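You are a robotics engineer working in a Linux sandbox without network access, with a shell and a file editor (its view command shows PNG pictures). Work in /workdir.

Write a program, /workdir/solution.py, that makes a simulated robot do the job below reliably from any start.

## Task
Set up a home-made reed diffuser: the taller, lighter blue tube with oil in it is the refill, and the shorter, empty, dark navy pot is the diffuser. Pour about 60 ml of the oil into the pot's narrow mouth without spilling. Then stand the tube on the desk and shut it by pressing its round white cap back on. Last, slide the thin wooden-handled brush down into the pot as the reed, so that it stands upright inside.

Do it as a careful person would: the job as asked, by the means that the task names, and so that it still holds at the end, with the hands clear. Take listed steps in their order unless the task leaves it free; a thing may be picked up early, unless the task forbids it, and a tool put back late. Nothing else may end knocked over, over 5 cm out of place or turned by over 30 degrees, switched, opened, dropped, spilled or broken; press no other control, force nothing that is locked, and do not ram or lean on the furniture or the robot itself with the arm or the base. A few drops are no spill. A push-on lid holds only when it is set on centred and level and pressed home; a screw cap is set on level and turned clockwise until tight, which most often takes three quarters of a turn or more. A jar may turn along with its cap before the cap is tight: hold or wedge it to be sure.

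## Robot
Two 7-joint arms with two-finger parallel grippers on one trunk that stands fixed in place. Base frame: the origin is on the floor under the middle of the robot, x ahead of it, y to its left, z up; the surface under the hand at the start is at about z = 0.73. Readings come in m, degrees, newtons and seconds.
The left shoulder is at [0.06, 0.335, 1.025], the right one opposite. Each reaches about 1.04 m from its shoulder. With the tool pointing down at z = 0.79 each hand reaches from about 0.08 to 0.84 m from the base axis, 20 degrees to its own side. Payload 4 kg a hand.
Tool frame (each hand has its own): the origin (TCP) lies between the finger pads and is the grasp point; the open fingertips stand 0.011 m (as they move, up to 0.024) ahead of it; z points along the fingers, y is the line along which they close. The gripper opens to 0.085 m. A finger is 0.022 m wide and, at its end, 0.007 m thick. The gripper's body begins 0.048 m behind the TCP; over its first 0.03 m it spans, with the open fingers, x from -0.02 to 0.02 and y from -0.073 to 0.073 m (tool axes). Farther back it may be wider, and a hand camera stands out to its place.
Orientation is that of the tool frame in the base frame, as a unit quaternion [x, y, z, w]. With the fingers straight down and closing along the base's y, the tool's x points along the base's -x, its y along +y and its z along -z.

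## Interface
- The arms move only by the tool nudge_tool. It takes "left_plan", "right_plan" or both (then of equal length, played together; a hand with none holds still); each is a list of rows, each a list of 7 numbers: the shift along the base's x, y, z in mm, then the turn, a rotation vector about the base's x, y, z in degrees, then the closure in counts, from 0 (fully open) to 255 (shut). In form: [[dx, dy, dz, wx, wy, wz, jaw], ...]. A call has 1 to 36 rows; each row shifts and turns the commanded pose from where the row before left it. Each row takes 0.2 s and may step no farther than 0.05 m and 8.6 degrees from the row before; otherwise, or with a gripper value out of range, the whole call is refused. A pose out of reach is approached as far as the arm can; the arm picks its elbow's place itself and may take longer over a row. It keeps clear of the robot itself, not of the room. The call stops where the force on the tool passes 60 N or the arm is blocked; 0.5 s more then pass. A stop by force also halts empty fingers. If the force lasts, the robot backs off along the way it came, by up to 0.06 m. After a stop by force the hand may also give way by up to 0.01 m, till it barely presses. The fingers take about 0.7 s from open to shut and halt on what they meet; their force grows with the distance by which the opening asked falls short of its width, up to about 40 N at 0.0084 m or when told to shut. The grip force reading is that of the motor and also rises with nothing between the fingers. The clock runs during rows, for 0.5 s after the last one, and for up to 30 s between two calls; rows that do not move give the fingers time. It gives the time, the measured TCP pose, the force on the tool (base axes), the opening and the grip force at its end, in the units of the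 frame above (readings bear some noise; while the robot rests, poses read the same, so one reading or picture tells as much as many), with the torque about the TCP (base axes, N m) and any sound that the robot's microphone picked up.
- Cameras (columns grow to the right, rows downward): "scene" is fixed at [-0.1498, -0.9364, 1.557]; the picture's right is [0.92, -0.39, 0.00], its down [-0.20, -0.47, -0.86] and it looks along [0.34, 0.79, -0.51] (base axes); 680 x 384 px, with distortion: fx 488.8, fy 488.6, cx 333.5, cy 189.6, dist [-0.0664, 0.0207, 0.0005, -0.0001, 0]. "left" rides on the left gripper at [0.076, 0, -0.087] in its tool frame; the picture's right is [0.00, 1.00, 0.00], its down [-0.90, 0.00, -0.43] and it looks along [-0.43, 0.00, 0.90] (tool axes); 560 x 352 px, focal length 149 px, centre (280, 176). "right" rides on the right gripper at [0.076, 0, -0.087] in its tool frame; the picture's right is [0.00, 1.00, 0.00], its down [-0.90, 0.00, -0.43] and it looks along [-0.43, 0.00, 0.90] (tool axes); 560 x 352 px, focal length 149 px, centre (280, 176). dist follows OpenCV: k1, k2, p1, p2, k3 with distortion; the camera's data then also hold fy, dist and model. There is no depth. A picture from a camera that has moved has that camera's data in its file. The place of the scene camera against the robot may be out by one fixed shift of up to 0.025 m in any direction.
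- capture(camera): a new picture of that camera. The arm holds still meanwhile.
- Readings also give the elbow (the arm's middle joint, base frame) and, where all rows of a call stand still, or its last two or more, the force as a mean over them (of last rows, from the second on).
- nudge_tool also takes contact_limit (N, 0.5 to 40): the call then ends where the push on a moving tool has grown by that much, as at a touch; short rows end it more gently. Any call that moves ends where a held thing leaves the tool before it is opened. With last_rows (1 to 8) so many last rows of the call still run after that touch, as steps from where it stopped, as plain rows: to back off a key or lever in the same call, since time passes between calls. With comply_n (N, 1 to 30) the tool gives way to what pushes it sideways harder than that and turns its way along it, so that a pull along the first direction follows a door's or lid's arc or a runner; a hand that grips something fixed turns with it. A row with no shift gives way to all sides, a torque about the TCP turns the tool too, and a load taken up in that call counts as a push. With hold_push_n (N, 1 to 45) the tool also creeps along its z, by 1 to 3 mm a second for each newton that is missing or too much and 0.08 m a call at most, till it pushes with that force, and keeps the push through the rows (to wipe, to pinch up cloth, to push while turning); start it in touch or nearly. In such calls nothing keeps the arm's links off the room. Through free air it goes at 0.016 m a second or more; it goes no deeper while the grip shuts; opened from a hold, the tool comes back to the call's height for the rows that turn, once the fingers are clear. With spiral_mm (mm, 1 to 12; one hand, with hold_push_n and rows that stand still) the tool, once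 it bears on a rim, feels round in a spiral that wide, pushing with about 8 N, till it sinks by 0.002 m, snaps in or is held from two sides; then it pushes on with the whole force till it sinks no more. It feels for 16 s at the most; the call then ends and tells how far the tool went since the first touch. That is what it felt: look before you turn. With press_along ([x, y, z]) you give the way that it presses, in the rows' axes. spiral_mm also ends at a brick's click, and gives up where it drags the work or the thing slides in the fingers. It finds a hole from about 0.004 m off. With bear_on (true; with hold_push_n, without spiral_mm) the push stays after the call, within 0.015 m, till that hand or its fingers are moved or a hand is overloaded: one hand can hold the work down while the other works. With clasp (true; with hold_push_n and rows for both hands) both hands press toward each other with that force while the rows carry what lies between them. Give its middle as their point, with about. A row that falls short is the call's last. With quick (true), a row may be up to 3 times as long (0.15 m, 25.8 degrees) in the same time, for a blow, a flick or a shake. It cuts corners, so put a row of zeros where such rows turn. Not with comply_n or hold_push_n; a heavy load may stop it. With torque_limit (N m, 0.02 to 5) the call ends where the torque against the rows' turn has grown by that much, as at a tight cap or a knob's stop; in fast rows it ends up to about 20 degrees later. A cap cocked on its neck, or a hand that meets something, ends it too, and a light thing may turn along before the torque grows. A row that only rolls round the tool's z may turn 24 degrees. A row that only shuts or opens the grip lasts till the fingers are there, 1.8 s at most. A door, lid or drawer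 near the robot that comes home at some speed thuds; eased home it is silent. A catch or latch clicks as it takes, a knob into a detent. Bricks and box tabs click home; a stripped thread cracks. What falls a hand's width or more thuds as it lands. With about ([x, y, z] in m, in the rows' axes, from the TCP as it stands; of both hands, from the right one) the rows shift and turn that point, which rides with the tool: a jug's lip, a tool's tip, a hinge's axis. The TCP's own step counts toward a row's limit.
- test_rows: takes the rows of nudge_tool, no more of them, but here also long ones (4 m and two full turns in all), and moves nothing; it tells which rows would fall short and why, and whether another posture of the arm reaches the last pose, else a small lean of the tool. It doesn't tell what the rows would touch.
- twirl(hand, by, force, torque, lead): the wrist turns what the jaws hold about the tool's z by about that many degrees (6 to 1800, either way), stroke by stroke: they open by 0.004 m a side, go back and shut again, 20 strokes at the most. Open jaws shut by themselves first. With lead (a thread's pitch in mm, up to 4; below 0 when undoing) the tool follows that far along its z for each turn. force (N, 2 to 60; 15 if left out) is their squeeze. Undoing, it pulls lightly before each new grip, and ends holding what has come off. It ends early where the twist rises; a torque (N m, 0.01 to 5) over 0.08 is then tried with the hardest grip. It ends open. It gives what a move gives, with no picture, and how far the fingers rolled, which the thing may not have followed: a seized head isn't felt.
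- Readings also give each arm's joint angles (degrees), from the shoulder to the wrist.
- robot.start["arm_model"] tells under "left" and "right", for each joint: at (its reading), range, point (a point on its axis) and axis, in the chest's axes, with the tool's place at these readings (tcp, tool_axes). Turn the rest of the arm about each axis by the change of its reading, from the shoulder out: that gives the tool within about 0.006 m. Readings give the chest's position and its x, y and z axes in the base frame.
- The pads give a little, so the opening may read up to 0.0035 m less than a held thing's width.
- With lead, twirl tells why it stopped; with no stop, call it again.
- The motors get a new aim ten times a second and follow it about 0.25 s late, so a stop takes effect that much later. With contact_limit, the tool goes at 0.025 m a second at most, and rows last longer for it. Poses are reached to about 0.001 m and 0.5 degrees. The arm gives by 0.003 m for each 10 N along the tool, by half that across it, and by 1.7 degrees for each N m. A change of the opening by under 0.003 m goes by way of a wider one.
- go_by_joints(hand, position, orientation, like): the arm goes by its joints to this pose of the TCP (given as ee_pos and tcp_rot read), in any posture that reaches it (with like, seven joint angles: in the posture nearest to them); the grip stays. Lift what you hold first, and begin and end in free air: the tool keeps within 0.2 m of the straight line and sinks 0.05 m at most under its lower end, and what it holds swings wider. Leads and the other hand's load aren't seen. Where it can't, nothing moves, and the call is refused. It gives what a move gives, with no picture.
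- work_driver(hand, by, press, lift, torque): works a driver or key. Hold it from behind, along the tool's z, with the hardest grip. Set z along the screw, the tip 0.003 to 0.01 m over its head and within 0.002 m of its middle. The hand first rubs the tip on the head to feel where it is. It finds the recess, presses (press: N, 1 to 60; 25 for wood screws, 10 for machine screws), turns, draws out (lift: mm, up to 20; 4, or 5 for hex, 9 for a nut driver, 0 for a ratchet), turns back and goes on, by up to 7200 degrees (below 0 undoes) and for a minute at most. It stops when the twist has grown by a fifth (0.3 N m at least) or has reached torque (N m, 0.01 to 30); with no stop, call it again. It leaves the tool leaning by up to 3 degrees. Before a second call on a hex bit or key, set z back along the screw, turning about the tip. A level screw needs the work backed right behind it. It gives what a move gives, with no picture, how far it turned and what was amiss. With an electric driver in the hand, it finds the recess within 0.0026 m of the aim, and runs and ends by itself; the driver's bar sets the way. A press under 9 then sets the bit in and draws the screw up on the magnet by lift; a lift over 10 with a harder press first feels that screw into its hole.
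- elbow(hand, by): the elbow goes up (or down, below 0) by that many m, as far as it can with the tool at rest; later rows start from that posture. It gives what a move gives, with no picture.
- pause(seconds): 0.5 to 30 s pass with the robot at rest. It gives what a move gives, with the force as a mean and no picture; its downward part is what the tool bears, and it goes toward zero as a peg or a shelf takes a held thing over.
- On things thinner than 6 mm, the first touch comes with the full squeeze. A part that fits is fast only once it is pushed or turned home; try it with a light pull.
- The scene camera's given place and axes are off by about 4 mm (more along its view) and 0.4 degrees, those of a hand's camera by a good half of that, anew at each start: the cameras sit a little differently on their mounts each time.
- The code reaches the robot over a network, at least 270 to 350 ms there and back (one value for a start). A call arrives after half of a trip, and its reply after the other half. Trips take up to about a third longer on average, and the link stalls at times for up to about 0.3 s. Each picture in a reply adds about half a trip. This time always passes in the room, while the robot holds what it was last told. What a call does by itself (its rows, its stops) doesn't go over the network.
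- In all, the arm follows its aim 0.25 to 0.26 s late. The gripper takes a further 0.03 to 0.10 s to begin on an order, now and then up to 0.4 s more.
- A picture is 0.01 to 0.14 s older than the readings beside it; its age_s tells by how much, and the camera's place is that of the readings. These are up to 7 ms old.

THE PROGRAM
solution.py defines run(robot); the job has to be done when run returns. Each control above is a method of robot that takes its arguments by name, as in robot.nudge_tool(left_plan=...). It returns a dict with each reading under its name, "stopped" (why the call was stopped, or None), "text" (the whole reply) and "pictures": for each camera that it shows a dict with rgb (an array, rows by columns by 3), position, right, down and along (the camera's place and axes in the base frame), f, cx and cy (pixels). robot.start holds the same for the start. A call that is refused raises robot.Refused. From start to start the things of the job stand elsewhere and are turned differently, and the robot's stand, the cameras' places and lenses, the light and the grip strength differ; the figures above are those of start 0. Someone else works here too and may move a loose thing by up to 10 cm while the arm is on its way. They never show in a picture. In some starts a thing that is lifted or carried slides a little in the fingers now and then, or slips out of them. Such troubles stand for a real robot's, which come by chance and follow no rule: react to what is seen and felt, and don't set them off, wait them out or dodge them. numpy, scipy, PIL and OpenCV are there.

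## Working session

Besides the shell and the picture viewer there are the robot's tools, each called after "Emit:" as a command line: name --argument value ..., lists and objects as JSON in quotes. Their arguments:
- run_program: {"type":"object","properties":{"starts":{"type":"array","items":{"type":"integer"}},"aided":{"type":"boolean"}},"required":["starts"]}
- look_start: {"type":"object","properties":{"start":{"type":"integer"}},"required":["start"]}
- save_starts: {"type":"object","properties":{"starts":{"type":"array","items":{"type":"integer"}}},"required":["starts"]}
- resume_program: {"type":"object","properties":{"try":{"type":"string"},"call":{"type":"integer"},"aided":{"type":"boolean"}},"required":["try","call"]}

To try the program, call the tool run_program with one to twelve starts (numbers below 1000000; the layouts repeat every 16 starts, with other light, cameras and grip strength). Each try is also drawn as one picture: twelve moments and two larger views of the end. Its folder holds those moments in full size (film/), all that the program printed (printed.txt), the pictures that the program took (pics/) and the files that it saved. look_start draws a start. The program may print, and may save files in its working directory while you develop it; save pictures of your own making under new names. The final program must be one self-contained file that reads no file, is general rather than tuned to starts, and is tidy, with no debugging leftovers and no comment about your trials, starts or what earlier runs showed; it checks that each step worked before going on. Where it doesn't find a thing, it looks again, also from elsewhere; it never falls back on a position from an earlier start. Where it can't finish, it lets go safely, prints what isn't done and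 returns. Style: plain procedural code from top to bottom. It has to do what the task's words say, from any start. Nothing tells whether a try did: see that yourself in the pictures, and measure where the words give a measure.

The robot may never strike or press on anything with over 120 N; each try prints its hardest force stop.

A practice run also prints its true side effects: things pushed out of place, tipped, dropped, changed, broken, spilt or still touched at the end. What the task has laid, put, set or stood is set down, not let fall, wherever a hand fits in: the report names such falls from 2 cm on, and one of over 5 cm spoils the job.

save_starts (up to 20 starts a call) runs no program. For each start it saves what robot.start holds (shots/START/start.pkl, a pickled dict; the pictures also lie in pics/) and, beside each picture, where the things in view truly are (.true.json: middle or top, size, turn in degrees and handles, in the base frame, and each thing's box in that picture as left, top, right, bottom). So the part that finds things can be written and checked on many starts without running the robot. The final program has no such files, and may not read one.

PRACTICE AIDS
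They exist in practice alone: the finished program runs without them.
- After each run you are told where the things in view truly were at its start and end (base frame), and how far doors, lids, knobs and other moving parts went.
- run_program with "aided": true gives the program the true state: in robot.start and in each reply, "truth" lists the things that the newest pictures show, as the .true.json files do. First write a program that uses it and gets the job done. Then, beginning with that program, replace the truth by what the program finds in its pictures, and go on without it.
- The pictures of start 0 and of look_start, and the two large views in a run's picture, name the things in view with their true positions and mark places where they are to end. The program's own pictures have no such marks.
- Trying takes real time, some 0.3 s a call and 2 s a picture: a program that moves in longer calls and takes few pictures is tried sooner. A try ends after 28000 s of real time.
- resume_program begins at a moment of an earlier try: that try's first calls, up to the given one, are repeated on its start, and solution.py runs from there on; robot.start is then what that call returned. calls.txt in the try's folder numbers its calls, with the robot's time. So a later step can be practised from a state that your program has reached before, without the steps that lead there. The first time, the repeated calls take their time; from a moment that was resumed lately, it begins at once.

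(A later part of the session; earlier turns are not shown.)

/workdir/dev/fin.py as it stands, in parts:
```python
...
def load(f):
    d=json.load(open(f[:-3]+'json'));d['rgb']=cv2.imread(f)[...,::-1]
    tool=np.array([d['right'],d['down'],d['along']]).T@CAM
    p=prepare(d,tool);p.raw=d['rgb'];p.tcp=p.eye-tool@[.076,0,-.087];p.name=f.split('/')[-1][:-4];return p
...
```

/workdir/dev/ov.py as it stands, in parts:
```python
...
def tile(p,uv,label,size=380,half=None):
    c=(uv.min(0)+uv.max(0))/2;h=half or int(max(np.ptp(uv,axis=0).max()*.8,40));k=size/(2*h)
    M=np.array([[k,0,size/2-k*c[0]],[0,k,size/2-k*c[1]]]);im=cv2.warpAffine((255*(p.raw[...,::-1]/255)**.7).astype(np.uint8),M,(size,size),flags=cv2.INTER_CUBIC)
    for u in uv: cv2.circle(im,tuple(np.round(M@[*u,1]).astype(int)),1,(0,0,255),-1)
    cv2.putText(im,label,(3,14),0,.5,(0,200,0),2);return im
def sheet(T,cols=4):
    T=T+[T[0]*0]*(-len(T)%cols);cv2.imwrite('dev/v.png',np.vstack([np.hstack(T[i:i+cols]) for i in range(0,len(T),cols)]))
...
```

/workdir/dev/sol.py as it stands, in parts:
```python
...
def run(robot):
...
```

```bash
cd /workdir && cat dev/p1.py
```

```text
"""Sets up a reed diffuser: pours 60 ml from the tube into the pot, caps the tube, stands the brush in the pot.

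Everything is found with the two hand cameras. A pose of a hand is (x, y, z, heading, pitch): the fingers
close along a level line, the camera is on top or leads along the heading, and the tool points down by pitch.
"""
from types import SimpleNamespace

import cv2
import numpy as np
from scipy.ndimage import binary_dilation, binary_opening, distance_transform_edt, label, map_coordinates
from scipy.optimize import least_squares
from scipy.spatial.transform import Rotation

# The desk and the sizes of the things, in metres.
DESK = 0.73
RADIUS = {"tube": 0.0239, "pot": 0.0254, "cap": 0.0275}
HEIGHT = {"tube": 0.135, "pot": 0.110, "cap": 0.022}
BORE = {"tube": 0.021, "pot": 0.0225}
FLOOR = 0.006
BRUSH_HALF = 0.098
BRUSH_AXIS = 0.005
CAP_SEAT = 0.0075  # how far the cap sinks over the tube's rim

# The least contrast of their edges in a picture, the desk being 1.
CONTRAST = {"tube": 0.08, "pot": 0.06, "cap": 0.04, "oil": 0.04}

# The robot.
SIDE = {"left": 1, "right": -1}
OPEN = 0.085
MAST = (-0.05, 0, 0.05, 2)  # x, y, radius, height
TRUNK = [MAST, (0.06, 0.335, 0.06, 2), (0.06, -0.335, 0.06, 2)]

# How the job is done. Heights count from the desk, angles are in degrees.
DOSE = 60  # ml
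CLING = 3.5  # ml that stay in the tube above the level of its lip
ATTEMPTS = 12  # at each step
VIEWPOINTS = [(0.36, 0.17, 0), (0.54, 0.3, 0), (0.33, 0.42, 30), (0.52, 0.16, 30)]  # x, y, heading of the left hand
HIGH = 0.37  # where the arms swing freely
TURNING = 0.335  # where the brush is turned upright
OVERHEAD = 0.23  # where the brush passes over all things even if it droops
CLEAR = 0.195  # where the fingers pass over all things
CARRY = 0.047  # the tube's foot while it is carried
TUBE_GRIP = 0.062  # below its rim
TUBE_PITCH = 30
BRUSH_GRIP = 0.056  # from its middle to the ferrule, whose flat sides give the best hold
REED_LEAN = 3  # just enough to rest against the pot's rim
REED_SLANT = 21  # with its foot at one wall and its neck at the other

# For each thing that is taken: the opening of the fingers before, the openings asked in turn until they meet it
# (a hard squeeze would shoot the brush out of them), the widths that they may read on it, how far it may slide
# and turn in them, and how high it is lifted to be brought back.
OPENING = {"tube": OPEN, "cap": 0.075, "brush": 0.039}
SQUEEZES = {"tube": [0], "cap": [0], "brush": [0.013, 0.009, 0.004]}
WIDTHS = {"tube": (0.042, 0.052), "cap": (0.05, 0.06), "brush": (0.006, 0.022)}
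PLAY = {"tube": (0.02, 15), "cap": (0.011, 8), "brush": (0.015, 14)}
LIFT = {"tube": CARRY, "cap": CLEAR - 0.025, "brush": OVERHEAD - 0.025}

# The grid of the map of clutter.
CORNER = np.array([0.15, -0.6, DESK])
CELL = 0.01

UP = np.array([0.0, 0.0, 1.0])


class Trouble(Exception):
    """A step did not work out and has to be begun again."""


# ---------------------------------------------------------------- geometry

def level(heading):
    """The level unit vector(s) along a heading in degrees."""
    angle = np.radians(heading)
    return np.stack([np.cos(angle), np.sin(angle), np.zeros_like(angle)], -1)


def above(place, height):
    """The point(s) so high over a place on the desk."""
    xy = np.asarray(place, float)[..., :2]
    return np.concatenate([xy, np.full_like(xy[..., :1], DESK + height)], -1)


def unit(vector):
    return vector / np.maximum(np.linalg.norm(vector, axis=-1, keepdims=True), 1e-12)


def grid(*axes):
    """All combinations of the given values, one to a row."""
    return np.stack(np.meshgrid(*axes, indexing="ij"), -1).reshape(-1, len(axes))


def span(half, step):
    return np.arange(-half, half + step / 2, step)


def spokes(count):
    """Level unit vectors all round."""
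    return level(np.arange(count) * 360 / count)


def tool_axes(poses):
    """The tool's axes, as columns, at each pose."""
    ahead, pitch = level(poses[..., 3]), np.radians(poses[..., 4:])
    x, z = ahead * np.sin(pitch) + UP * np.cos(pitch), ahead * np.cos(pitch) - UP * np.sin(pitch)
    return np.stack([x, np.cross(z, x), z], -1)


def pose_for(point, heading, pitch, offset=(0, 0, 0)):
    """The pose at which what lies at offset from the TCP (tool axes) comes to the point."""
    pose = np.r_[point, heading, pitch]
    return shifted(pose, -tool_axes(pose) @ offset)


def shifted(pose, shift):
    return np.r_[pose[:3] + shift, pose[3:]]


def at_height(pose, height):
    return np.r_[above(pose, height), pose[3:]]


def along_path(path, marks, stations):
    """The poses at the stations on a path whose own poses lie at the marks."""
    return np.stack([np.interp(stations, marks, column) for column in np.transpose(path)], -1)


# ---------------------------------------------------------------- pictures

def bare_desk(grey, white):
    """Where a picture shows the desk itself: white, smooth and part of a wide area."""
    slope = np.hypot(*np.gradient(np.log(cv2.GaussianBlur(grey, (0, 0), 0.8) + 0.02)))
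    smooth = binary_opening(white & (slope < 0.03), iterations=2)
    areas = label(smooth)[0]
    wide = smooth & (np.bincount(areas.ravel())[areas] > 1500)
    return binary_dilation(wide, iterations=3, mask=white & (grey > 0.7))


def prepare(raw, tool):
    """A picture in colours relative to the white desk, with the camera's pose and the tool's axes."""
    rgb = raw["rgb"].astype(np.float32)
    upper = rgb[:len(rgb) * 4 // 7].reshape(-1, 3)
    light = upper.sum(1)
    low, high = np.percentile(light, [75, 90])
    rgb = cv2.GaussianBlur(rgb / np.median(upper[(light >= low) & (light <= high)], 0), (0, 0), 0.6)
    red, green, blue = np.moveaxis(rgb, 2, 0)
    warmth = (red - blue) / (red + blue + 0.1)
    grey = rgb.mean(2)
    neutral = (warmth > np.where(grey > 0.85, -0.06, -0.02)) & (warmth < 0.075)
    white = (grey > 0.5) & neutral & (np.abs(2 * green - red - blue) < 0.1)
    return SimpleNamespace(
        rgb=rgb, grey=grey, warmth=warmth, white=white * 1.0, bare=bare_desk(grey, white) * 1.0,
        blue=np.clip(-warmth / 0.08 - 0.4, 0, 1) * (grey < 0.8),
        dark=np.clip((0.78 - grey) / 0.2, 0, 1) * np.clip(1.5 - warmth / 0.03, 0, 1),
        wood=np.clip(warmth / 0.07 - 0.6, 0, 1),
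        ink=cv2.morphologyEx(grey, cv2.MORPH_BLACKHAT, np.ones((5, 5))),
        eye=np.array(raw["position"]), axes=np.array([raw["right"], raw["down"], raw["along"]]),
        f=raw["f"], centre=np.array([raw["cx"], raw["cy"]]) - 0.5, tool=tool)


def project(pic, points):
    seen = (points - pic.eye) @ pic.axes.T
    return seen[..., :2] / np.maximum(seen[..., 2:], 1e-4) * pic.f + pic.centre


def pixels(layer, uv):
    return map_coordinates(layer, [uv[..., 1], uv[..., 0]], order=1)


def contrasts(pic, uv, other):
    """How much the colours differ between the pixels."""
    return np.linalg.norm([pixels(pic.rgb[..., c], uv) - pixels(pic.rgb[..., c], other) for c in range(3)], axis=0)


def sample(pic, layer, points):
    """What a layer of the picture shows at points of the room; 0 outside the picture."""
    return pixels(layer, project(pic, points))


# ---------------------------------------------------------------- measuring by outlines

def arc(radius, half=176):
    """Points and tangents of a level circle, within half degrees of straight ahead."""
    rays = level(np.linspace(-half, half, 44))
    return np.array([radius * rays, np.cross(UP, rays)])


def outline_of(name):
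    """Points and tangents of the edges of the cap's top or of a vessel's rim."""
    if name == "cap":
        return arc(RADIUS[name])
    half = 120 if name == "pot" else 176
    return np.concatenate([arc(RADIUS[name], half), arc(BORE[name], half)], 1)


def normals_of(tangents):
    return unit(tangents)[:, ::-1] * [1, -1]


def closeness(misses):
    """About 1 for a point within a pixel of an edge, and 0 farther off."""
    return 1 / (1 + (misses / 0.8) ** 4)


def edges_near(pic, uv, normals, reach):
    """The strongest edge within reach (pixels) along each normal, and its contrast."""
    steps = span(reach, 0.125)
    line, half = uv[:, None] + normals[:, None] * steps[:, None], 0.75 * normals[:, None]
    contrast = contrasts(pic, line + half, line - half)
    peaks, middle = np.zeros_like(contrast), contrast[:, 1:-1]
    peaks[:, 1:-1] = middle * ((middle >= contrast[:, :-2]) & (middle >= contrast[:, 2:]))
    near = np.abs(steps - steps[peaks.argmax(1), None]) <= 1
    top = np.maximum(contrast - 0.85 * peaks.max(1, keepdims=True), 0) * near + 1e-9
    return uv + normals * (top @ steps / top.sum(1))[:, None], peaks.max(1)


def fit_outline(pic, outline, origin, axes, leeway, contrast):
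    """Fits an outline that is expected at origin, in the given axes, to the edges in the picture.

    It may shift along the three axes and tip about the second (degrees) by about leeway. Returns
    these four values and the share of the outline that then lies on edges of the given contrast.
    """
    def drawn(values, points=outline[0]):
        turn = Rotation.from_rotvec(values[..., 3:] * [0, 1, 0], degrees=True).as_matrix()
        return project(pic, origin + (values[..., None, :3] + points @ np.swapaxes(turn, -1, -2)) @ axes.T)

    def misses(values, edges, normals):
        return ((drawn(values) - edges) * normals).sum(1)

    def refined(values):
        for reach in (3, 2, 1.5):
            uv = drawn(values)
            normals = normals_of(drawn(values, outline[0] + 1e-4 * outline[1]) - uv)
            edges, strengths = edges_near(pic, uv, normals, reach)
            weights = np.minimum(strengths / contrast, 1)
            values = least_squares(lambda v: np.r_[misses(v, edges, normals) * weights, 0.5 * v / leeway],
                                   values, x_scale=leeway, loss="cauchy", f_scale=reach / 4).x
        return values, np.mean(weights * closeness(misses(values, edges, normals)))

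    leeway = np.maximum(leeway, 1e-6)
    slopes = np.linalg.norm(np.gradient(pic.rgb, axis=(0, 1)), axis=(0, 3))
    edginess = cv2.GaussianBlur(np.tanh(slopes / 0.06), (0, 0), 1.0)
    steps = np.array([0.0015, 0.0015, 0.002, 4])
    counts = np.minimum(np.round(leeway / steps), 30).astype(int)
    trials = grid(*(np.arange(-n, n + 1) * half / max(n, 1) for n, half in zip(counts, leeway)))
    marks = np.concatenate([pixels(edginess, drawn(part)).mean(1) for part in np.array_split(trials, 8)])
    leads = [np.zeros(4)]
    while len(leads) < 7 and marks.max() > 0:
        leads.append(trials[marks.argmax()])
        marks[np.all(np.abs(trials - leads[-1]) < 1.5 * steps, 1)] = 0
    return max(map(refined, leads), key=lambda fit: fit[1])


def level_axes(pic):
    """Ahead, left and up, as the hand that took the picture is headed."""
    ahead = unit(np.cross(UP, pic.tool[:, 1]))
    return np.column_stack([ahead, np.cross(UP, ahead), UP])


def rim_share(pic, name, top, axes):
    """The share of a vessel's rim that shows its inner or its outer edge; a soft picture merges the two."""
    points, tangents = outline_of(name) @ axes.T
    uv = project(pic, top + points)
    edges, strengths = edges_near(pic, uv, normals_of(project(pic, top + points + 1e-4 * tangents) - uv), 1.5)
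    marks = np.minimum(strengths / CONTRAST[name], 1) * closeness(np.linalg.norm(edges - uv, axis=1))
    return marks.reshape(2, -1).max(0).mean()


def measure_top(pic, name, guess):
    """The middle of the rim of a vessel that stands on the desk, near the guess."""
    axes, top = level_axes(pic), guess
    for _ in range(2):
        top = np.r_[top[:2], guess[2]]
        values, support = fit_outline(pic, outline_of(name), top, axes, (0.011, 0.011, 0.006, 0), CONTRAST[name])
        top = top + axes @ values[:3]
    shows = support > 0.6 or rim_share(pic, name, top, axes) > 0.85
    if not shows or np.any(np.abs(top - guess) > [0.02, 0.02, 0.012]):
        raise Trouble(f"the {name} is not where it was")
    return top


def measure_oil(pic, name, rim, axes):
    """How many ml an upright vessel holds, by where the oil meets its far wall; None if that is not clear."""
    middle = (HEIGHT[name] - FLOOR) / 2
    values, support = fit_outline(pic, arc(BORE[name], 70), rim - (middle + 0.005) * axes[:, 2], axes,
                                  (0, 0, middle - 0.005, 0), CONTRAST["oil"])
    return 1e6 * np.pi * BORE[name] ** 2 * (middle - 0.005 + values[2]) if support > 0.6 else None


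def fit_held_tube(pic, rim, axes):
    """Like fit_outline, for the rim of a tube that may have slid far down between the fingers."""
    fits = []
    for drop in (0, 0.034):
        values, support = fit_outline(pic, outline_of("tube"), rim - drop * axes[:, 2], axes,
                                      (0.012, 0.005, 0.018, 8), CONTRAST["tube"])
        fits.append((values - [0, 0, drop, 0], support))
    return max(fits, key=lambda fit: fit[1])


def fit_held_cap(pic, top, axes):
    """Like fit_outline, for the cap's top and what shows of its lower edge; tipped only if that fits clearly better."""
    outline, ahead = outline_of("cap"), (pic.eye - top) @ axes[:, 0] / RADIUS["cap"]
    if ahead > 1.5:
        points, tangents = arc(RADIUS["cap"], np.degrees(np.arccos(1 / ahead)) - 10)[:, ::3]
        outline = np.concatenate([outline, [points - HEIGHT["cap"] * UP, tangents]], 1)
    steady, tipped = (fit_outline(pic, outline, top, axes, (0.012, 0.005, 0.009, tip), CONTRAST["cap"])
                      for tip in (0, 24))
    return tipped if tipped[1] > steady[1] + 0.06 else steady


def fit_held_brush(pic, middle, axes):
    """Like fit_outline, for a brush that may have slid lengthwise: finds the grey between wood and bristles."""
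    shifts = grid(span(0.02, 0.0005), span(0.003, 0.0015), [0.003])

    def warmth(first, last):
        points = shifts[:, None] + grid(np.arange(first, last), [0], [0]) / 1000
        return sample(pic, pic.warmth, middle + points @ axes.T).mean(1)

    marks = np.minimum(warmth(48, 56), warmth(74, 90)) - warmth(57, 73)
    return np.r_[shifts[marks.argmax(), 0], 0, 0, 0], marks.max() / 0.1


def shows_reed_at(pic, mouth, middle, axes):
    """Whether the brush has that middle and those axes, judged against the near side of the pot's mouth."""
    back = level_axes(pic) * [-1, -1, 1]
    shift = fit_outline(pic, outline_of("pot"), mouth, back, (0.011, 0.011, 0, 0), CONTRAST["pot"])[0]
    values, support = fit_held_brush(pic, middle + back @ shift[:3], axes)
    return support > 0.6 and abs(values[0]) < 0.007


# ---------------------------------------------------------------- finding things on the desk

def vessel_scores(pic, name, places):
    """How much the picture looks as if the tube or the pot stood at each place; far places count less."""
    radius, height = RADIUS[name], HEIGHT[name]
    foot = above(places, 0)[:, None]
    away = unit((foot - pic.eye) * [1, 1, 0]) * radius
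    aside = np.cross(UP, away)
    axis = foot + np.linspace(0.1, 1, 6)[:, None] * height * UP
    top = axis[:, -1:]
    inside = np.concatenate([axis + 0.7 * aside, axis - 0.7 * aside, top + 0.85 * radius * spokes(10),
                             foot - 0.6 * away], 1)
    outside = np.concatenate([axis[:, 1::2] + 1.5 * aside, axis[:, 1::2] - 1.5 * aside, top + 1.35 * away,
                              top + away + aside, top + away - aside, foot - 1.6 * away], 1)
    inside, outside = project(pic, inside), project(pic, outside)
    blueness = pixels(pic.blue, inside)
    red, green, blue = ((pixels(pic.rgb[..., c], inside) * blueness).sum(1) for c in range(3))
    hue = (green - red) / np.maximum(blue - red, 1e-6)
    fits = (hue > 0.2) & (hue < 0.75) if name == "tube" else np.abs(hue) < 0.2
    shape = sum(pixels(layer, inside).mean(1) - pixels(layer, outside).mean(1) for layer in (pic.blue, pic.dark))
    nearness = np.minimum(1.2 - 0.8 * np.linalg.norm(places - pic.eye[:2], axis=1), 1)
    return shape / 2 * fits * nearness * np.minimum(blueness.mean(1) / 0.25, 1)


def cap_scores(pic, places):
    """How much each place looks like the cap: a white disc on the bare desk that is lighter than its edge."""
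    top, ring = above(places, HEIGHT["cap"])[:, None], RADIUS["cap"] * spokes(20)
    inner, outer = sample(pic, pic.grey, top + 0.84 * ring), sample(pic, pic.grey, top + 1.13 * ring)
    edge = np.tanh((inner - outer) / (inner + 0.01) / 0.05).mean(1)
    white = sample(pic, pic.white, top + 0.8 * ring).mean(1)
    around = sample(pic, pic.bare, top + 2.2 * ring).mean(1)
    return (np.maximum(edge, 0) * white * np.minimum(around / 0.45, 1)) ** 2


def shows_print(pic, top):
    """Whether the cap's upper face is the printed one."""
    middle = sample(pic, pic.ink, top + np.vstack([0.004 * spokes(5), 0.01 * spokes(10)]))
    return middle.mean() - np.median(sample(pic, pic.ink, top + 0.019 * spokes(10))) > 0.017


def brush_scores(pic, places):
    """How much each (x, y, heading of the bristles) looks like the brush: a wooden strip, a ferrule, dark bristles."""
    middle = above(places, BRUSH_AXIS)[:, None]
    along, aside = level(places[:, 2])[:, None], level(places[:, 2] + 90)[:, None]

    def mean(layer, stations, offsets):
        steps = grid(stations, offsets) / 1000
        return sample(pic, layer, middle + steps[:, :1] * along + steps[:, 1:] * aside).mean(1)

    handle = np.linspace(-92, 50, 10)
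    lines = [mean(pic.wood, handle, [offset]) for offset in (-3, 0, 3)]
    wood = 0.7 * np.max(lines, 0) + 0.3 * np.mean(lines, 0) - mean(pic.wood, handle, [-13, 13])
    desk = np.minimum(mean(pic.white, handle[::2], [-22, 22]) / 0.7, 1)
    tip = mean(pic.wood, [-95, -90], [0]) - mean(pic.wood, [-101, -106], [0])
    ferrule = mean(pic.wood, [46, 52], [-2, 2]) - mean(pic.wood, [59, 65], [-2, 2])
    bristles = mean(pic.grey, [80, 90], [-17, 17]) - mean(pic.grey, [78, 86, 94], [-5, 0, 5])
    return desk * wood * (0.6 + 0.18 * tip + 0.18 * ferrule + 0.24 * np.tanh(bristles / 0.2))


def reed_scores(pic, pot):
    """How much the picture shows a wooden handle that rises from the pot, for each way that it may lean."""
    headings, slopes, offsets = grid(np.arange(0, 360, 10), [0.1, 0.25, 0.4], [0.011, 0.019]).T[..., None]
    rays, rises = level(headings), np.linspace(0, 0.035, 8)[:, None]
    handle = above(pot, HEIGHT["pot"]) + offsets[..., None] * rays + rises * (UP + slopes[..., None] * rays)
    aside = 0.016 * unit(np.cross(UP, handle - pic.eye))
    uv, flanks = project(pic, handle), project(pic, handle + [aside, -aside])
    return (pixels(pic.wood, uv) * np.tanh(contrasts(pic, uv, flanks).min(0) / 0.12)).mean(1)


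def reed_stands(pics, pot):
    """Whether three pictures agree that the brush stands in the pot."""
    return np.sort([reed_scores(pic, pot) for pic in pics], 0)[-3:].mean(0).max() > 0.58


def tube_stands(pics, tube):
    """Whether two pictures show the capped tube's side upright at its place."""
    axis = above(tube, 0) + np.linspace(0.02, 0.08, 4)[:, None] * UP
    return np.sort([sample(pic, pic.blue, axis).mean() for pic in pics])[-2:].mean() > 0.7


def scores(pics, name, places):
    """The score of each place in the two pictures that show the thing best."""
    marks = [brush_scores(pic, places) if name == "brush" else cap_scores(pic, places) if name == "cap"
             else vessel_scores(pic, name, places) for pic in pics]
    return np.sort(marks, 0)[-2:].mean(0)


def likely_places(pic, name, places, headings):
    """Those of the places that have about the thing's colour; for the brush, each with all the headings."""
    if name == "brush":
        points = above(places, BRUSH_AXIS)
        around = sample(pic, pic.white, points[:, None] + 0.024 * spokes(8)).mean(1)
        places = places[np.argsort(-sample(pic, pic.wood, points) * (around > 0.55))[:500]]
        return np.c_[np.repeat(places, len(headings), 0), np.tile(headings, len(places))]
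    layer, height = (pic.white, HEIGHT[name]) if name == "cap" else (pic.blue, 0.9 * HEIGHT[name])
    share = sample(pic, layer, above(places, height)[:, None] + 0.8 * RADIUS[name] * spokes(4)).mean(1)
    return places[share >= (0.7 if name == "cap" else 0.2) * share.max()]


def search(pics, name, middle=(0.48, 0.0), half=(0.32, 0.6)):
    """The best place for a thing within a rectangle of the desk, and its score (about 1 at best).

    Where the middle comes with a heading, the thing has to lie about that way.
    """
    field = grid(span(half[0], 0.004), span(half[1], 0.004)) + middle[:2]
    headings = middle[2] + span(18, 6) if len(middle) > 2 else np.arange(0, 360, 6)
    leads = []
    for pic in pics:
        places = likely_places(pic, name, field, headings)
        leads.extend(places[np.argsort(-scores([pic], name, places))[:12]])
    nudges = grid(span(0.004, 0.002), span(0.004, 0.002), *([span(3, 1.5)] if name == "brush" else []))
    for size in (1, 0.5, 0.25):
        places = np.vstack([lead + size * nudges for lead in leads])
        marks = scores(pics, name, places)
        leads = places[np.argsort(-marks)[:2]]
    return leads[0], marks.max()
```

```bash
cd /workdir && cat dev/p2.py; cat dev/build.sh; cat dev/shim.py; cat dev/fin.py; cat dev/t68.py; cat /tmp/a.py; ls
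```

```text
# ---------------------------------------------------------------- moving the hand at work

def order(job, control, **arguments):
    """Calls one of the robot's controls and keeps its readings. Tells whether the call was stopped."""
    job.now = getattr(job.robot, control)(**arguments)
    job.heard += str(job.now.get("heard", ""))
    return job.now["stopped"]


def reading(job, name):
    return np.array(job.now[f"{job.hand}_{name}"])


def tool_now(job):
    return Rotation.from_quat(reading(job, "tcp_rot")).as_matrix()


def pose_now(job):
    _, y, z = tool_now(job).T
    ahead = np.cross(UP, y)
    return np.r_[reading(job, "ee_pos"), np.degrees([np.arctan2(ahead[1], ahead[0]), np.arctan2(-z[2], z @ ahead)])]


def look(job):
    return prepare(job.robot.capture(camera=job.hand)["pictures"][job.hand], tool_now(job))


def plan_through(job, poses):
    """The argument of nudge_tool that leads through the poses, a row for each.

    A turn within the play of the joints is left out, as it would only shake the tool.
    """
    shifts = np.diff([reading(job, "ee_pos"), *poses[:, :3]], axis=0) * 1000
    tools = Rotation.from_matrix([tool_now(job), *tool_axes(poses)])
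    turns = (tools[1:] * tools[:-1].inv()).as_rotvec(degrees=True)
    turns *= np.linalg.norm(turns, axis=1).sum() > 0.6
    return {f"{job.hand}_plan": [[*row, job.jaw[job.hand]] for row in np.c_[shifts, turns].tolist()]}


def glide(job, path, speed, turning, **limits):
    """Eases through the poses at about speed (m/s) and turning (degrees/s). Tells whether it was stopped."""
    path = np.array([pose_now(job), *path])
    path[:, 3] = np.unwrap(path[:, 3], period=360)
    legs = np.diff(path, axis=0)
    seconds = np.maximum(np.linalg.norm(legs[:, :3], axis=1) / speed, np.linalg.norm(legs[:, 3:], axis=1) / turning)
    marks = np.r_[0, np.cumsum(seconds + 1e-6)]
    calls = int(np.ceil(marks[-1] / 6.8))
    share = np.linspace(0, 1, int(np.ceil(marks[-1] / calls / 0.2)) + 2)[1:]
    for call in range(calls):
        stations = (call + share ** 2 * (3 - 2 * share)) * marks[-1] / calls
        if order(job, "nudge_tool", **plan_through(job, along_path(path, marks, stations)), **limits):
            return True
    return False


def shortfall(job, pose):
    return pose[:3] - reading(job, "ee_pos")


def move(job, *path, speed=0.12, turning=25, **limits):
    """Follows the poses, and makes sure of the last."""
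    for poses in (path, path[-1:]):
        if glide(job, poses, speed, turning, **limits):
            raise Trouble(f"a move was {job.now['stopped']}")
        if np.linalg.norm(shortfall(job, path[-1])) < 0.006:
            return
    raise Trouble("the arm fell short of its aim")


def creep(job, *path):
    """Moves among the things, slowly enough to stop at a touch."""
    move(job, *path, speed=0.03, turning=12, contact_limit=1.0)


def feel(job, pose, speed, force=3):
    """Moves toward the pose until something is touched. Tells whether it was."""
    return glide(job, [pose], speed, 12, contact_limit=force)


def set_jaw(job, opening):
    job.jaw[job.hand] = round(255 * (1 - opening / OPEN))
    order(job, "nudge_tool", **{f"{job.hand}_plan": [[0] * 6 + [job.jaw[job.hand]]] * 3})


def swing_to(job, pose, angles=(0, 20, 0, 80, 0, 80, 0)):
    """Goes by the joints to a pose high over the desk, in the posture nearest to the angles."""
    pose = np.array(pose, float)
    if pose_now(job)[2] < DESK + OVERHEAD:
        raise Trouble(f"the {job.hand} hand is still among the things")
    if order(job, "go_by_joints", hand=job.hand, position=pose[:3].tolist(), like=[float(a) for a in angles],
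             orientation=Rotation.from_matrix(tool_axes(pose)).as_quat().tolist()):
        raise Trouble(f"a move was stopped ({job.now['stopped']})")


# ---------------------------------------------------------------- looking over the desk

def survey(job, *needed):
    """Finds the things with both hand cameras, from further viewpoints if need be, and maps the clutter."""
    job.views, found = [], set()
    for x, y, heading in VIEWPOINTS:
        for job.hand in sorted(SIDE, key=lambda hand: SIDE[hand] * job.now[f"{hand}_ee_pos"][1]):
            swing_to(job, (x, SIDE[job.hand] * y, DESK + HIGH, SIDE[job.hand] * heading, 90))
            job.views.append(look(job))
        if len(job.views) < 4:
            continue
        for name in job.loose:
            place, score = search(job.views, name)
            if score > 0.55:
                job.places[name] = place
                found.add(name)
        if found.issuperset(needed):
            job.clutter = clutter_distances(job)
            return
    raise Trouble(f"the {' and the '.join(sorted(set(needed) - found))} could not be found")


def look_again(job, name):
    """Finds a thing anew from close by, as someone may have moved it. Returns the picture."""
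    pic = look(job)
    place, score = search([pic], name, job.places[name], (0.04, 0.04))
    if score < 0.45 or np.linalg.norm(place[:2] - job.places[name][:2]) > 0.021:
        raise Trouble(f"the {name} is not where it was")
    job.places[name] = place
    return pic


def posts(job, names):
    """Upright cylinders (x, y, radius, height) that cover the named things."""
    cover = []
    for name in job.places.keys() & names:
        place = job.places[name]
        if name == "brush":
            cover += [(*(place + step * level(place[2]))[:2], 0.011, 0.01) for step in span(0.09, 0.015)]
        else:
            cover.append((*place, RADIUS["cap"], HEIGHT[name] + 0.015 * (name == "tube")))
    return cover


def distances(points, cylinders):
    """How far each point is from the nearest cylinder."""
    nearest = np.full(points.shape[:-1], np.inf)
    for x, y, radius, height in cylinders:
        out, over = np.hypot(points[..., 0] - x, points[..., 1] - y) - radius, points[..., 2] - DESK - height
        nearest = np.minimum(nearest, np.where((out > 0) & (over > 0), np.hypot(out, over), np.maximum(out, over)))
    return nearest


def seen_empty(job, points):
    """Whether a picture of the survey shows the bare desk through each point; well above it, anything as pale."""
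    low = points[..., 2] < DESK + 0.035
    return np.max([np.where(low, sample(pic, pic.bare, points), sample(pic, pic.white, points))
                   for pic in job.views], 0) > 0.5


def bare_share(job, spots, name="tube", radius=0.036):
    """How much of the ground round each spot is bare desk, but for the named thing."""
    feet = above(spots, 0)[..., None, :] + radius * spokes(16)
    return (seen_empty(job, feet) | (distances(feet, posts(job, {name})) < 0.007)).mean(-1)


def clutter_distances(job):
    """For each cell of the space over the desk, how far it is from anything that is not a thing of the job."""
    cells = CORNER + CELL * np.moveaxis(np.indices((70, 120, 30)), 0, -1)
    empty = seen_empty(job, cells)
    past_edge = np.cumsum(empty[..., :1], 0) > 2
    filled = np.logical_and.accumulate(~empty, 2) & past_edge
    filled &= (cells[..., 2] < DESK + 0.15) | (cells[..., 0] > 0.72)
    filled &= distances(cells[..., :1, :], posts(job, job.places)) > 0.03
    return distance_transform_edt(~filled) * CELL


# ---------------------------------------------------------------- choosing a hand and a way

def hand_balls(opening):
    """Balls (x, y, z, radius in the tool frame) that cover the fingers, the camera, the hand and the wrist."""
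    half = opening / 2
    paired = [(0, half + 0.004, 0.008, 0.012), (0, half + 0.01, -0.02, 0.015), (0, half + 0.013, -0.045, 0.02),
              (0, 0.045, -0.075, 0.026), (0.081, 0.01, -0.097, 0.021), (0.06, 0.025, -0.18, 0.03)]
    middle = [(0, 0, -0.08, 0.03), (0, 0, -0.11, 0.04), (-0.04, 0, -0.1, 0.032), (0, 0, -0.15, 0.047),
              (0, 0, -0.2, 0.048), (0, 0, -0.25, 0.048), (0, 0, -0.31, 0.06)]
    return np.vstack([paired, np.multiply(paired, [1, -1, 1, 1]), middle])


def crowding(job, path, balls, handled):
    """A cost that grows as the balls, led along the path, come near anything but the handled things."""
    poses = along_path(path, range(len(path)), np.arange(0, len(path) - 0.99, 0.1))
    centres = poses[:, None, :3] + balls[:, :3] @ np.swapaxes(tool_axes(poses), 1, 2)
    things = distances(centres, TRUNK + posts(job, job.places.keys() - handled))
    desk = np.where(balls[:, 2] < -0.07, centres[..., 2] - DESK, 1)
    clutter = map_coordinates(job.clutter, np.moveaxis((centres - CORNER) / CELL, 2, 0), order=1, mode="nearest")
    rooms = [(gap - balls[:, 3]).min() for gap in (things, desk, clutter)]
    return float(np.dot([20, 20, 5], np.exp(-np.array(rooms) / [0.006, 0.008, 0.012])))


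def arm_at(job, hand, angles):
    """For each row of joint angles: the TCP, the tool's axes, and a point on each joint and its axis."""
    model = job.arms[hand]
    turn = np.tile(np.transpose(job.now["chest axes"]), (len(angles), 1, 1))
    shift, points, axes = np.array(job.now["chest position"]), [], []
    for point, axis, change in zip(model["point"], unit(np.array(model["axis"])), (angles - model["at"]).T):
        points.append(shift + turn @ point)
        axes.append(turn @ axis)
        turn = turn @ Rotation.from_rotvec(change[:, None] * axis, degrees=True).as_matrix()
        shift = points[-1] - turn @ point
    return shift + turn @ model["tcp"], turn @ np.transpose(model["tool_axes"]), np.stack(points, 1), np.stack(axes, 1)


def step_toward(job, hand, angles, poses):
    """The joint angles after the least motion toward the poses; also the miss and the joints' places before it."""
    tcp, tool, points, axes = arm_at(job, hand, angles)
    miss = np.c_[poses[:, :3] - tcp, np.cross(tool, tool_axes(poses), axis=1).sum(2) / 2]
    levers = np.concatenate([np.cross(axes, tcp[:, None] - points), axes], 2)
    step = levers @ np.linalg.solve(np.swapaxes(levers, 1, 2) @ levers + 1e-4 * np.eye(6), miss[..., None])
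    step = np.degrees(step[..., 0])
    step /= np.maximum(np.abs(step).max(1, keepdims=True) / 25, 1)
    return angles + step, np.linalg.norm(miss, axis=1), points


def strain(job, hand, paths):
    """For each path, the best posture to begin it in, and a cost for nearing joint limits, the mast and the desk."""
    seeds = [(swivel, 20, swivel, 90, roll, 60, -roll) for swivel, roll in grid([-60, 0, 60], [-90, 0, 90])]
    angles, tries = np.tile(seeds, (len(paths), 1)), np.repeat(paths, len(seeds), 0)
    for _ in range(20):
        angles = step_toward(job, hand, angles, tries[:, 0])[0]
    first = angles = (angles + 180) % 360 - 180
    low, high = np.transpose(job.arms[hand]["range"])
    worst, travel = np.zeros((2, len(tries)))
    for leg in range(paths.shape[1] - 1):
        for share in (0.17, 0.33, 0.5, 0.67, 0.83, 1, 1, 1):
            before, poses = angles, (1 - share) * tries[:, leg] + share * tries[:, leg + 1]
            angles, miss, joints = step_toward(job, hand, angles, poses)
            margin = np.maximum(np.minimum(angles - low, high - angles).min(1), -10)
            room = distances(np.linspace(joints[:, 2:5], joints[:, 3:6], 4), [MAST]).min((0, 2))
            worst = np.maximum(worst, 10 * np.exp(-margin / 5) + 4 * np.exp(-room / 0.025)
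                               + np.exp((DESK + 0.35 - joints[:, 3, 2]) / 0.07))
            travel += np.linalg.norm(angles - before, axis=1)
        worst += 100 * (miss > 0.003)
    costs = (worst + travel / 500).reshape(len(paths), -1)
    return first.reshape(len(paths), -1, 7)[np.arange(len(paths)), costs.argmin(1)], costs.min(1)


def ranked(job, ways):
    """Each way with each hand as (cost, hand, first posture, way), the best first."""
    paths = np.array([way.path for way in ways])
    paths[..., 3] = np.unwrap(paths[..., 3], period=360)
    return sorted(((cost + way.cost, hand, angles, way) for hand in SIDE
                   for angles, cost, way in zip(*strain(job, hand, paths), ways)), key=lambda choice: choice[0])


def set_out(job, ways):
    """Parks one arm and brings the other to the beginning of the best way that it can follow. Returns that way."""
    tried = set()
    for cost, hand, angles, way in ranked(job, ways):
        kind = (hand, *(round(pose[3]) for pose in way.path))
        if cost > 60 or kind in tried or len(tried) == 14:
            continue
        tried.add(kind)
        job.hand = "left" if hand == "right" else "right"
        swing_to(job, (0.4, SIDE[job.hand] * 0.58, DESK + HIGH, 0, 90))
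        job.hand = hand
        try:
            swing_to(job, way.path[0], angles)
        except (Trouble, job.robot.Refused):
            continue
        if "every row is in reach" in job.robot.test_rows(**plan_through(job, np.array(way.path)))["text"]:
            return way
    raise Trouble("neither hand has a clear way")
#!/bin/sh
# build.sh [dev [first step 1..3]]
cd /workdir; cat dev/p1.py dev/p2.py dev/p3.py > dev/sol.py; cp dev/sol.py solution.py
[ "$1" = dev ] && cat dev/shim.py >> solution.py
[ "${2:-1}" -ge 2 ] && echo 'def pour_oil(job): order(job, "pause", seconds=0.5)' >> solution.py
[ "${2:-1}" -ge 3 ] && echo 'def cap_tube(job): survey(job, "pot"); job.loose = ["pot", "brush"]; job.places.pop("cap", 0); job.places["tube"] = np.array(_L["T"]["ball tube"]["centre"][:2])' >> solution.py
python -c "import ast;ast.parse(open('solution.py').read())"; wc -l solution.py


# ======== development logging only
import pickle as _pk, time as _tm
np.set_printoptions(precision=1, suppress=True, linewidth=200)
_L = dict(n=0, T={}, calls=0, fits=[], log=open('log.txt', 'w'))
_print = print
def _log(*a): _print(*a, file=_L['log'], flush=True)
def print(*a):
    _log('!!!!', *a); _print(*a); _L.setdefault('said', []).append(a)
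    if _L['said'].count(a) >= 3 and 'sli' not in a[0] and 'does not stand' not in a[0] and 'left the tool' not in a[0]: raise SystemError('same trouble thrice')
class _Robot:
    def __init__(s, r): s.r = r; s.start = r.start; s.Refused = r.Refused
    def __getattr__(s, k):
        def call(**a):
            r = getattr(s.r, k)(**a); _L['calls'] += 1
            if k == 'capture':
                _L['raw'] = r['pictures']; _L['T'] = {t['name']: t for t in r.get('truth') or [] if 'centre' in t}
            elif k == 'test_rows': _log('   test_rows', r['text'][:300])
            else:
                j = _L['job']; old = j.now; j.now = r; p = pose_now(j); h = j.hand; j.now = old
                _log('  c%d t%.0f %s %s' % (_L['calls'], r['time_s'], k[:5], h[0]), np.r_[p[:3]*1000, p[3:]], 'w%.1f' % (r[h+'_grip_width']*1000), 'F', r.get(h+'_mean force', r[h+'_wrist_force']),
                     'q', [round(v) for v in r[h+'_joint angles']], r.get('heard') or '', ('STOP ' + r['stopped'][:90]) if r['stopped'] else '')
            return r
        return call
def _wrap(name, after):
    f = globals()[name]
    def g(*a, **k):
        if a and hasattr(a[0], 'robot'): _L['job'] = a[0]
        t = _tm.process_time(); r = f(*a, **k); after(r, _tm.process_time() - t, *a); return r
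    globals()[name] = g
_N = {'tube': 'ball tube', 'pot': 'brush pot', 'cap': 'ball tube cap', 'brush': 'dusting brush'}
def _true(n):
    t = _L['T'].get(_N[n]); return '' if not t else 'TRUE %s tilt %s' % (t['centre'], t.get('tilt'))
def _look(r, t, job):
    _L['n'] += 1; r.n = _L['n']; r.tcp = reading(job, 'ee_pos')
    _pk.dump(dict(pictures=_L['raw'], truth=list(_L['T'].values()), now={k: v for k, v in job.now.items() if k != 'pictures'}, hand=job.hand), open('s%d.pkl' % r.n, 'wb'))
    _log('  pic', r.n)
    for n in ('pot', 'tube'):
        if _L['T'].get(_N[n], {}).get('tilt', 0) > 0 and not (job.load and job.load.name == n): _log('  TILTED', n, _true(n))
def _fit(r, t, pic, outline, origin, axes, leeway, *a):
    _L['fits'].append((pic.n, outline, origin, axes, leeway, r)); _pk.dump(_L['fits'], open('fits.pkl', 'wb'))
    _log('     fit%d pic%d' % (len(_L['fits']) - 1, pic.n), r[0]*[1000, 1000, 1000, 1], 'sup %.2f cpu %.1f' % (r[1], t))
_wrap('order', lambda *a: None); _wrap('look', _look); _wrap('fit_outline', _fit)
_wrap('search', lambda r, t, pics, n, *a: _log('     search', n, r[0][:2]*1000, r[0][2:], '%.2f' % r[1], _true(n)))
_wrap('measure_top', lambda r, t, pic, n, *a: _log('     top', n, r*1000, _true(n)))
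_wrap('measure_oil', lambda r, t, pic, n, *a: _log('     OIL', n, r))
_wrap('measure_load', lambda ok, t, j, r: _log('     load' if ok else '     NOFIT', j.load.name, j.load.offset*1000, 'pitch %.1f slid %.1f tilt %.1f' % (j.load.pitch, np.linalg.norm(j.load.offset - j.load.first[0])*1000, pose_now(j)[4] - j.load.pitch), 'at', (r.tcp + r.tool @ j.load.offset)*1000, _true(j.load.name)))
_wrap('fit_held_brush', lambda r, t, *a: _log('     ferrule %.1f sup %.2f' % (r[0][0]*1000, r[1])))
_wrap('ranked', lambda r, t, *a: [_log('  WAY %.2f (room %.2f)' % (c, w.cost), h, q, {k: np.round(v, 3).tolist() for k, v in vars(w).items() if k not in ('path', 'cost')}, 'cpu %.1f' % t) for c, h, q, w in r[:2]])
_wrap('reed_scores', lambda r, t, *a: _log('     reed %.2f' % r.max(), r.argmax()))
_wrap('measure_droop', lambda r, t, j: _log('     DROOP', j.load.pitch - j.load.first[1]))
_wrap('tip_out', lambda r, t, *a: _log('     OIL est %.1f' % r))
_run = run
def run(robot): _run(_Robot(robot))
import sys,glob,json; sys.path.insert(0,'dev')
from ov import *
CAM=np.array([[0,1,0],[-.9026,0,-.4305],[-.4305,0,.9026]])
def load(f):
    d=json.load(open(f[:-3]+'json'));d['rgb']=cv2.imread(f)[...,::-1]
    tool=np.array([d['right'],d['down'],d['along']]).T@CAM
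    p=prepare(d,tool);p.raw=d['rgb'];p.tcp=p.eye-tool@[.076,0,-.087];p.name=f.split('/')[-1][:-4];return p
def info(f):
    d=json.load(open(f[:-3]+'json'));tool=np.array([d['right'],d['down'],d['along']]).T@CAM
    _,y,z=tool.T;a=np.cross(UP,y)
    return np.r_[np.array(d['position'])-tool@[.076,0,-.087],np.degrees([np.arctan2(a[1],a[0]),np.arctan2(-z[2],z@a)])]
def files(run): return [f for f in sorted(glob.glob(f'runs/{run}/pics/*.png')) if '/000_' not in f]
import sys; sys.path.insert(0,'dev')
from fin import *
T=[]
for n in sys.argv[2:]:
    p=load(glob.glob(f'runs/{sys.argv[1]}/pics/{n}_*.png')[0]);T.append(tile(p,np.array([[280.,200]]),n,size=300,half=100))
sheet(T)
import sys; sys.path.insert(0,'dev')
from fin import *
np.set_printoptions(precision=0,suppress=True)
F=files(sys.argv[1])
for f in F[int(sys.argv[2]):int(sys.argv[3])]:
    i=info(f)
    if abs(i[2]-1.1)>.003: print(f.split('/')[-1], i*[1000,1000,1000,1,1])
dev
dev_bak017
dev_bak019
dev_bak022
dev_bak025
dev_bak031
dev_bak038
dev_bak041
dev_bak044
dev_bak049
dev_bak056
dev_bak063
dev_bak065
pics
runs
shots
solution.py
start0
```

```bash
cd /workdir && cat dev/ov.py; cat dev/t49.py; ls dev/t*.py | tail -12; ls runs | tail -14; ls runs/068_start181; grep -l "shows_reed_at" dev/*.py
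```

```text
import sys,pickle; sys.path.insert(0,'dev')
from sol import *
np.set_printoptions(precision=1,suppress=True,linewidth=200)
def lp(run,n):
    r=pickle.load(open(f'runs/{run}/{n if isinstance(n,str) else "s%d"%n}.pkl','rb'));h=r['hand'];d=r['now']
    p=prepare(r['pictures'][h],Rotation.from_quat(d[h+'_tcp_rot']).as_matrix());p.tcp=np.array(d[h+'_ee_pos']);p.raw=r['pictures'][h]['rgb'];p.T={t['name']:t for t in r.get('truth') or [] if 'centre' in t};p.now=d;p.hand=h;return p
def tile(p,uv,label,size=380,half=None):
    c=(uv.min(0)+uv.max(0))/2;h=half or int(max(np.ptp(uv,axis=0).max()*.8,40));k=size/(2*h)
    M=np.array([[k,0,size/2-k*c[0]],[0,k,size/2-k*c[1]]]);im=cv2.warpAffine((255*(p.raw[...,::-1]/255)**.7).astype(np.uint8),M,(size,size),flags=cv2.INTER_CUBIC)
    for u in uv: cv2.circle(im,tuple(np.round(M@[*u,1]).astype(int)),1,(0,0,255),-1)
    cv2.putText(im,label,(3,14),0,.5,(0,200,0),2);return im
def sheet(T,cols=4):
    T=T+[T[0]*0]*(-len(T)%cols);cv2.imwrite('dev/v.png',np.vstack([np.hstack(T[i:i+cols]) for i in range(0,len(T),cols)]))
def drawn(p,o,origin,axes,v): return project(p,origin+(v[:3]+o[0]@Rotation.from_rotvec([0,v[3],0],degrees=True).as_matrix().T)@axes.T)
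if __name__=='__main__':
    T=[]
    for a in sys.argv[1:]:
        if '_' in a: run=a;F=pickle.load(open(f'runs/{run}/fits.pkl','rb'));continue
        if a[0]=='p': T.append(tile(lp(run,int(a[1:])),np.array([[280.,190]]),f'{run} {a}',half=110));continue
        n,o,origin,axes,lee,(v,s)=F[int(a)];p=lp(run,n);T.append(tile(p,drawn(p,o,origin,axes,v),f'{run} fit{a} pic{n} {s:.2f}'))
    sheet(T)
import sys,glob,pickle; sys.path.insert(0,'dev')
from ov import *
for d in sorted(sum((glob.glob(f'runs/{r}_start*') for r in sys.argv[1:]),[])):
    S=sorted(glob.glob(d+'/s*.pkl'),key=lambda f:int(f.split('/s')[-1][:-4]));out=[]
    for f in S[-10:]:
        r=pickle.load(open(f,'rb'));T={t['name']:t for t in r['truth']};h=r['hand'];n=r['now']
        p=pose_now(SimpleNamespace(now=n,hand=h))
        if 'dusting brush' not in T: continue
        if 'brush pot' in T: pot=np.array(T['brush pot']['centre']);pt=T['brush pot']['tilt']
        b=T['dusting brush']
        if p[4]<25 and p[2]<.92:
            a=level(p[3]);c=(np.array(b['centre'])-pot)*1000;t=np.radians(b['tilt'])
            out.append('w %.0f tilt %s side %.1f foot %.1f rim %.1f pot %d'%(n[h+'_grip_width']*1000,b['tilt'],c@np.cross(UP,a),c@a+98*np.sin(t),c@a-6*np.sin(t),pt))
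    fer=[l.strip() for l in open(d+'/log.txt') if 'ferrule' in l][-1:]
    print(d[5:],' | '.join(out),fer,'->',b['tilt'])
dev/t61.py
dev/t62.py
dev/t63.py
dev/t64.py
dev/t65.py
dev/t66.py
dev/t67.py
dev/t68.py
dev/t69.py
dev/t70.py
dev/t71.py
dev/t72.py
066_start164
067_start164
068_start164
068_start172
068_start173
068_start174
068_start175
068_start176
068_start177
068_start178
068_start179
068_start180
068_start181
068_start182
calls.txt
film
film.png
pics
printed.txt
solution.py
dev/e37.py
dev/final_v6.py
dev/final_v7.py
dev/final_v8.py
dev/final_v9.py
dev/p1.py
dev/p3.py
dev/sol.py
```

```bash
cd /workdir && python /tmp/a.py 068_start181 -12 200; python /tmp/a.py 068_start175 -12 300; cat runs/068_start181/printed.txt | tail -20; tail -25 runs/068_start181/calls.txt | cut -c1-200
```

```text
132_right.png [ 399. -153.  924.   90.  100.]
135_right.png [ 396. -152.  810.   90.  100.]
141_right.png [ 395. -162.  786.   90.  100.]
145_right.png [519. -57. 973.  90. 100.]
147_right.png [ 516.  -15. 1065.   90.   10.]
149_right.png [ 515.  -15. 1014.   90.   10.]
154_right.png [516. -31. 896.  90.   7.]
156_right.png [516. -31. 896.  90.   7.]
213_left.png [ 402. -166.  786.   90.  105.]
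216_left.png [431. 256. 978.  75. 105.]
218_left.png [ 445.  305. 1065.   75.   15.]
220_left.png [ 445.  307. 1024.   75.   15.]
222_left.png [ 446.  307. 1027.   75.   20.]
227_left.png [441. 292. 892.  75.  17.]
229_left.png [441. 292. 892.  75.  17.]
235_left.png [443. 302. 888.  75.  35.]
115 305.6 s nudge_tool
116 306.0 s capture
117 311.5 s nudge_tool
118 311.9 s capture
119 315.4 s nudge_tool
120 315.7 s capture
121 319.6 s nudge_tool
122 323.4 s nudge_tool
123 326.7 s nudge_tool
124 327.1 s capture
125 329.1 s nudge_tool
126 329.5 s capture
127 332.1 s nudge_tool
128 335.6 s nudge_tool
129 337.5 s nudge_tool
130 343.8 s go_by_joints
131 344.1 s capture
132 348.7 s go_by_joints
133 349.0 s capture
134 351.8 s go_by_joints
135 352.2 s capture
136 354.8 s go_by_joints
137 355.1 s capture
138 362.2 s nudge_tool
139 363.7 s nudge_tool
```

```bash
cd /workdir && cat > dev/t73.py <<'E'
import sys; sys.path.insert(0,'dev')
from fin import *
T=[]
for a in sys.argv[1:]:
    if '_' in a: run=a; continue
    p=load(glob.glob(f'runs/{run}/pics/{a}_*.png')[0]);T.append(tile(p,np.array([[280.,200]]),run[9:]+' '+a,size=380,half=130))
sheet(T,3)
E
python dev/t73.py 068_start181 154 156 068_start175 227 229 235
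```

```text
(no output)
```

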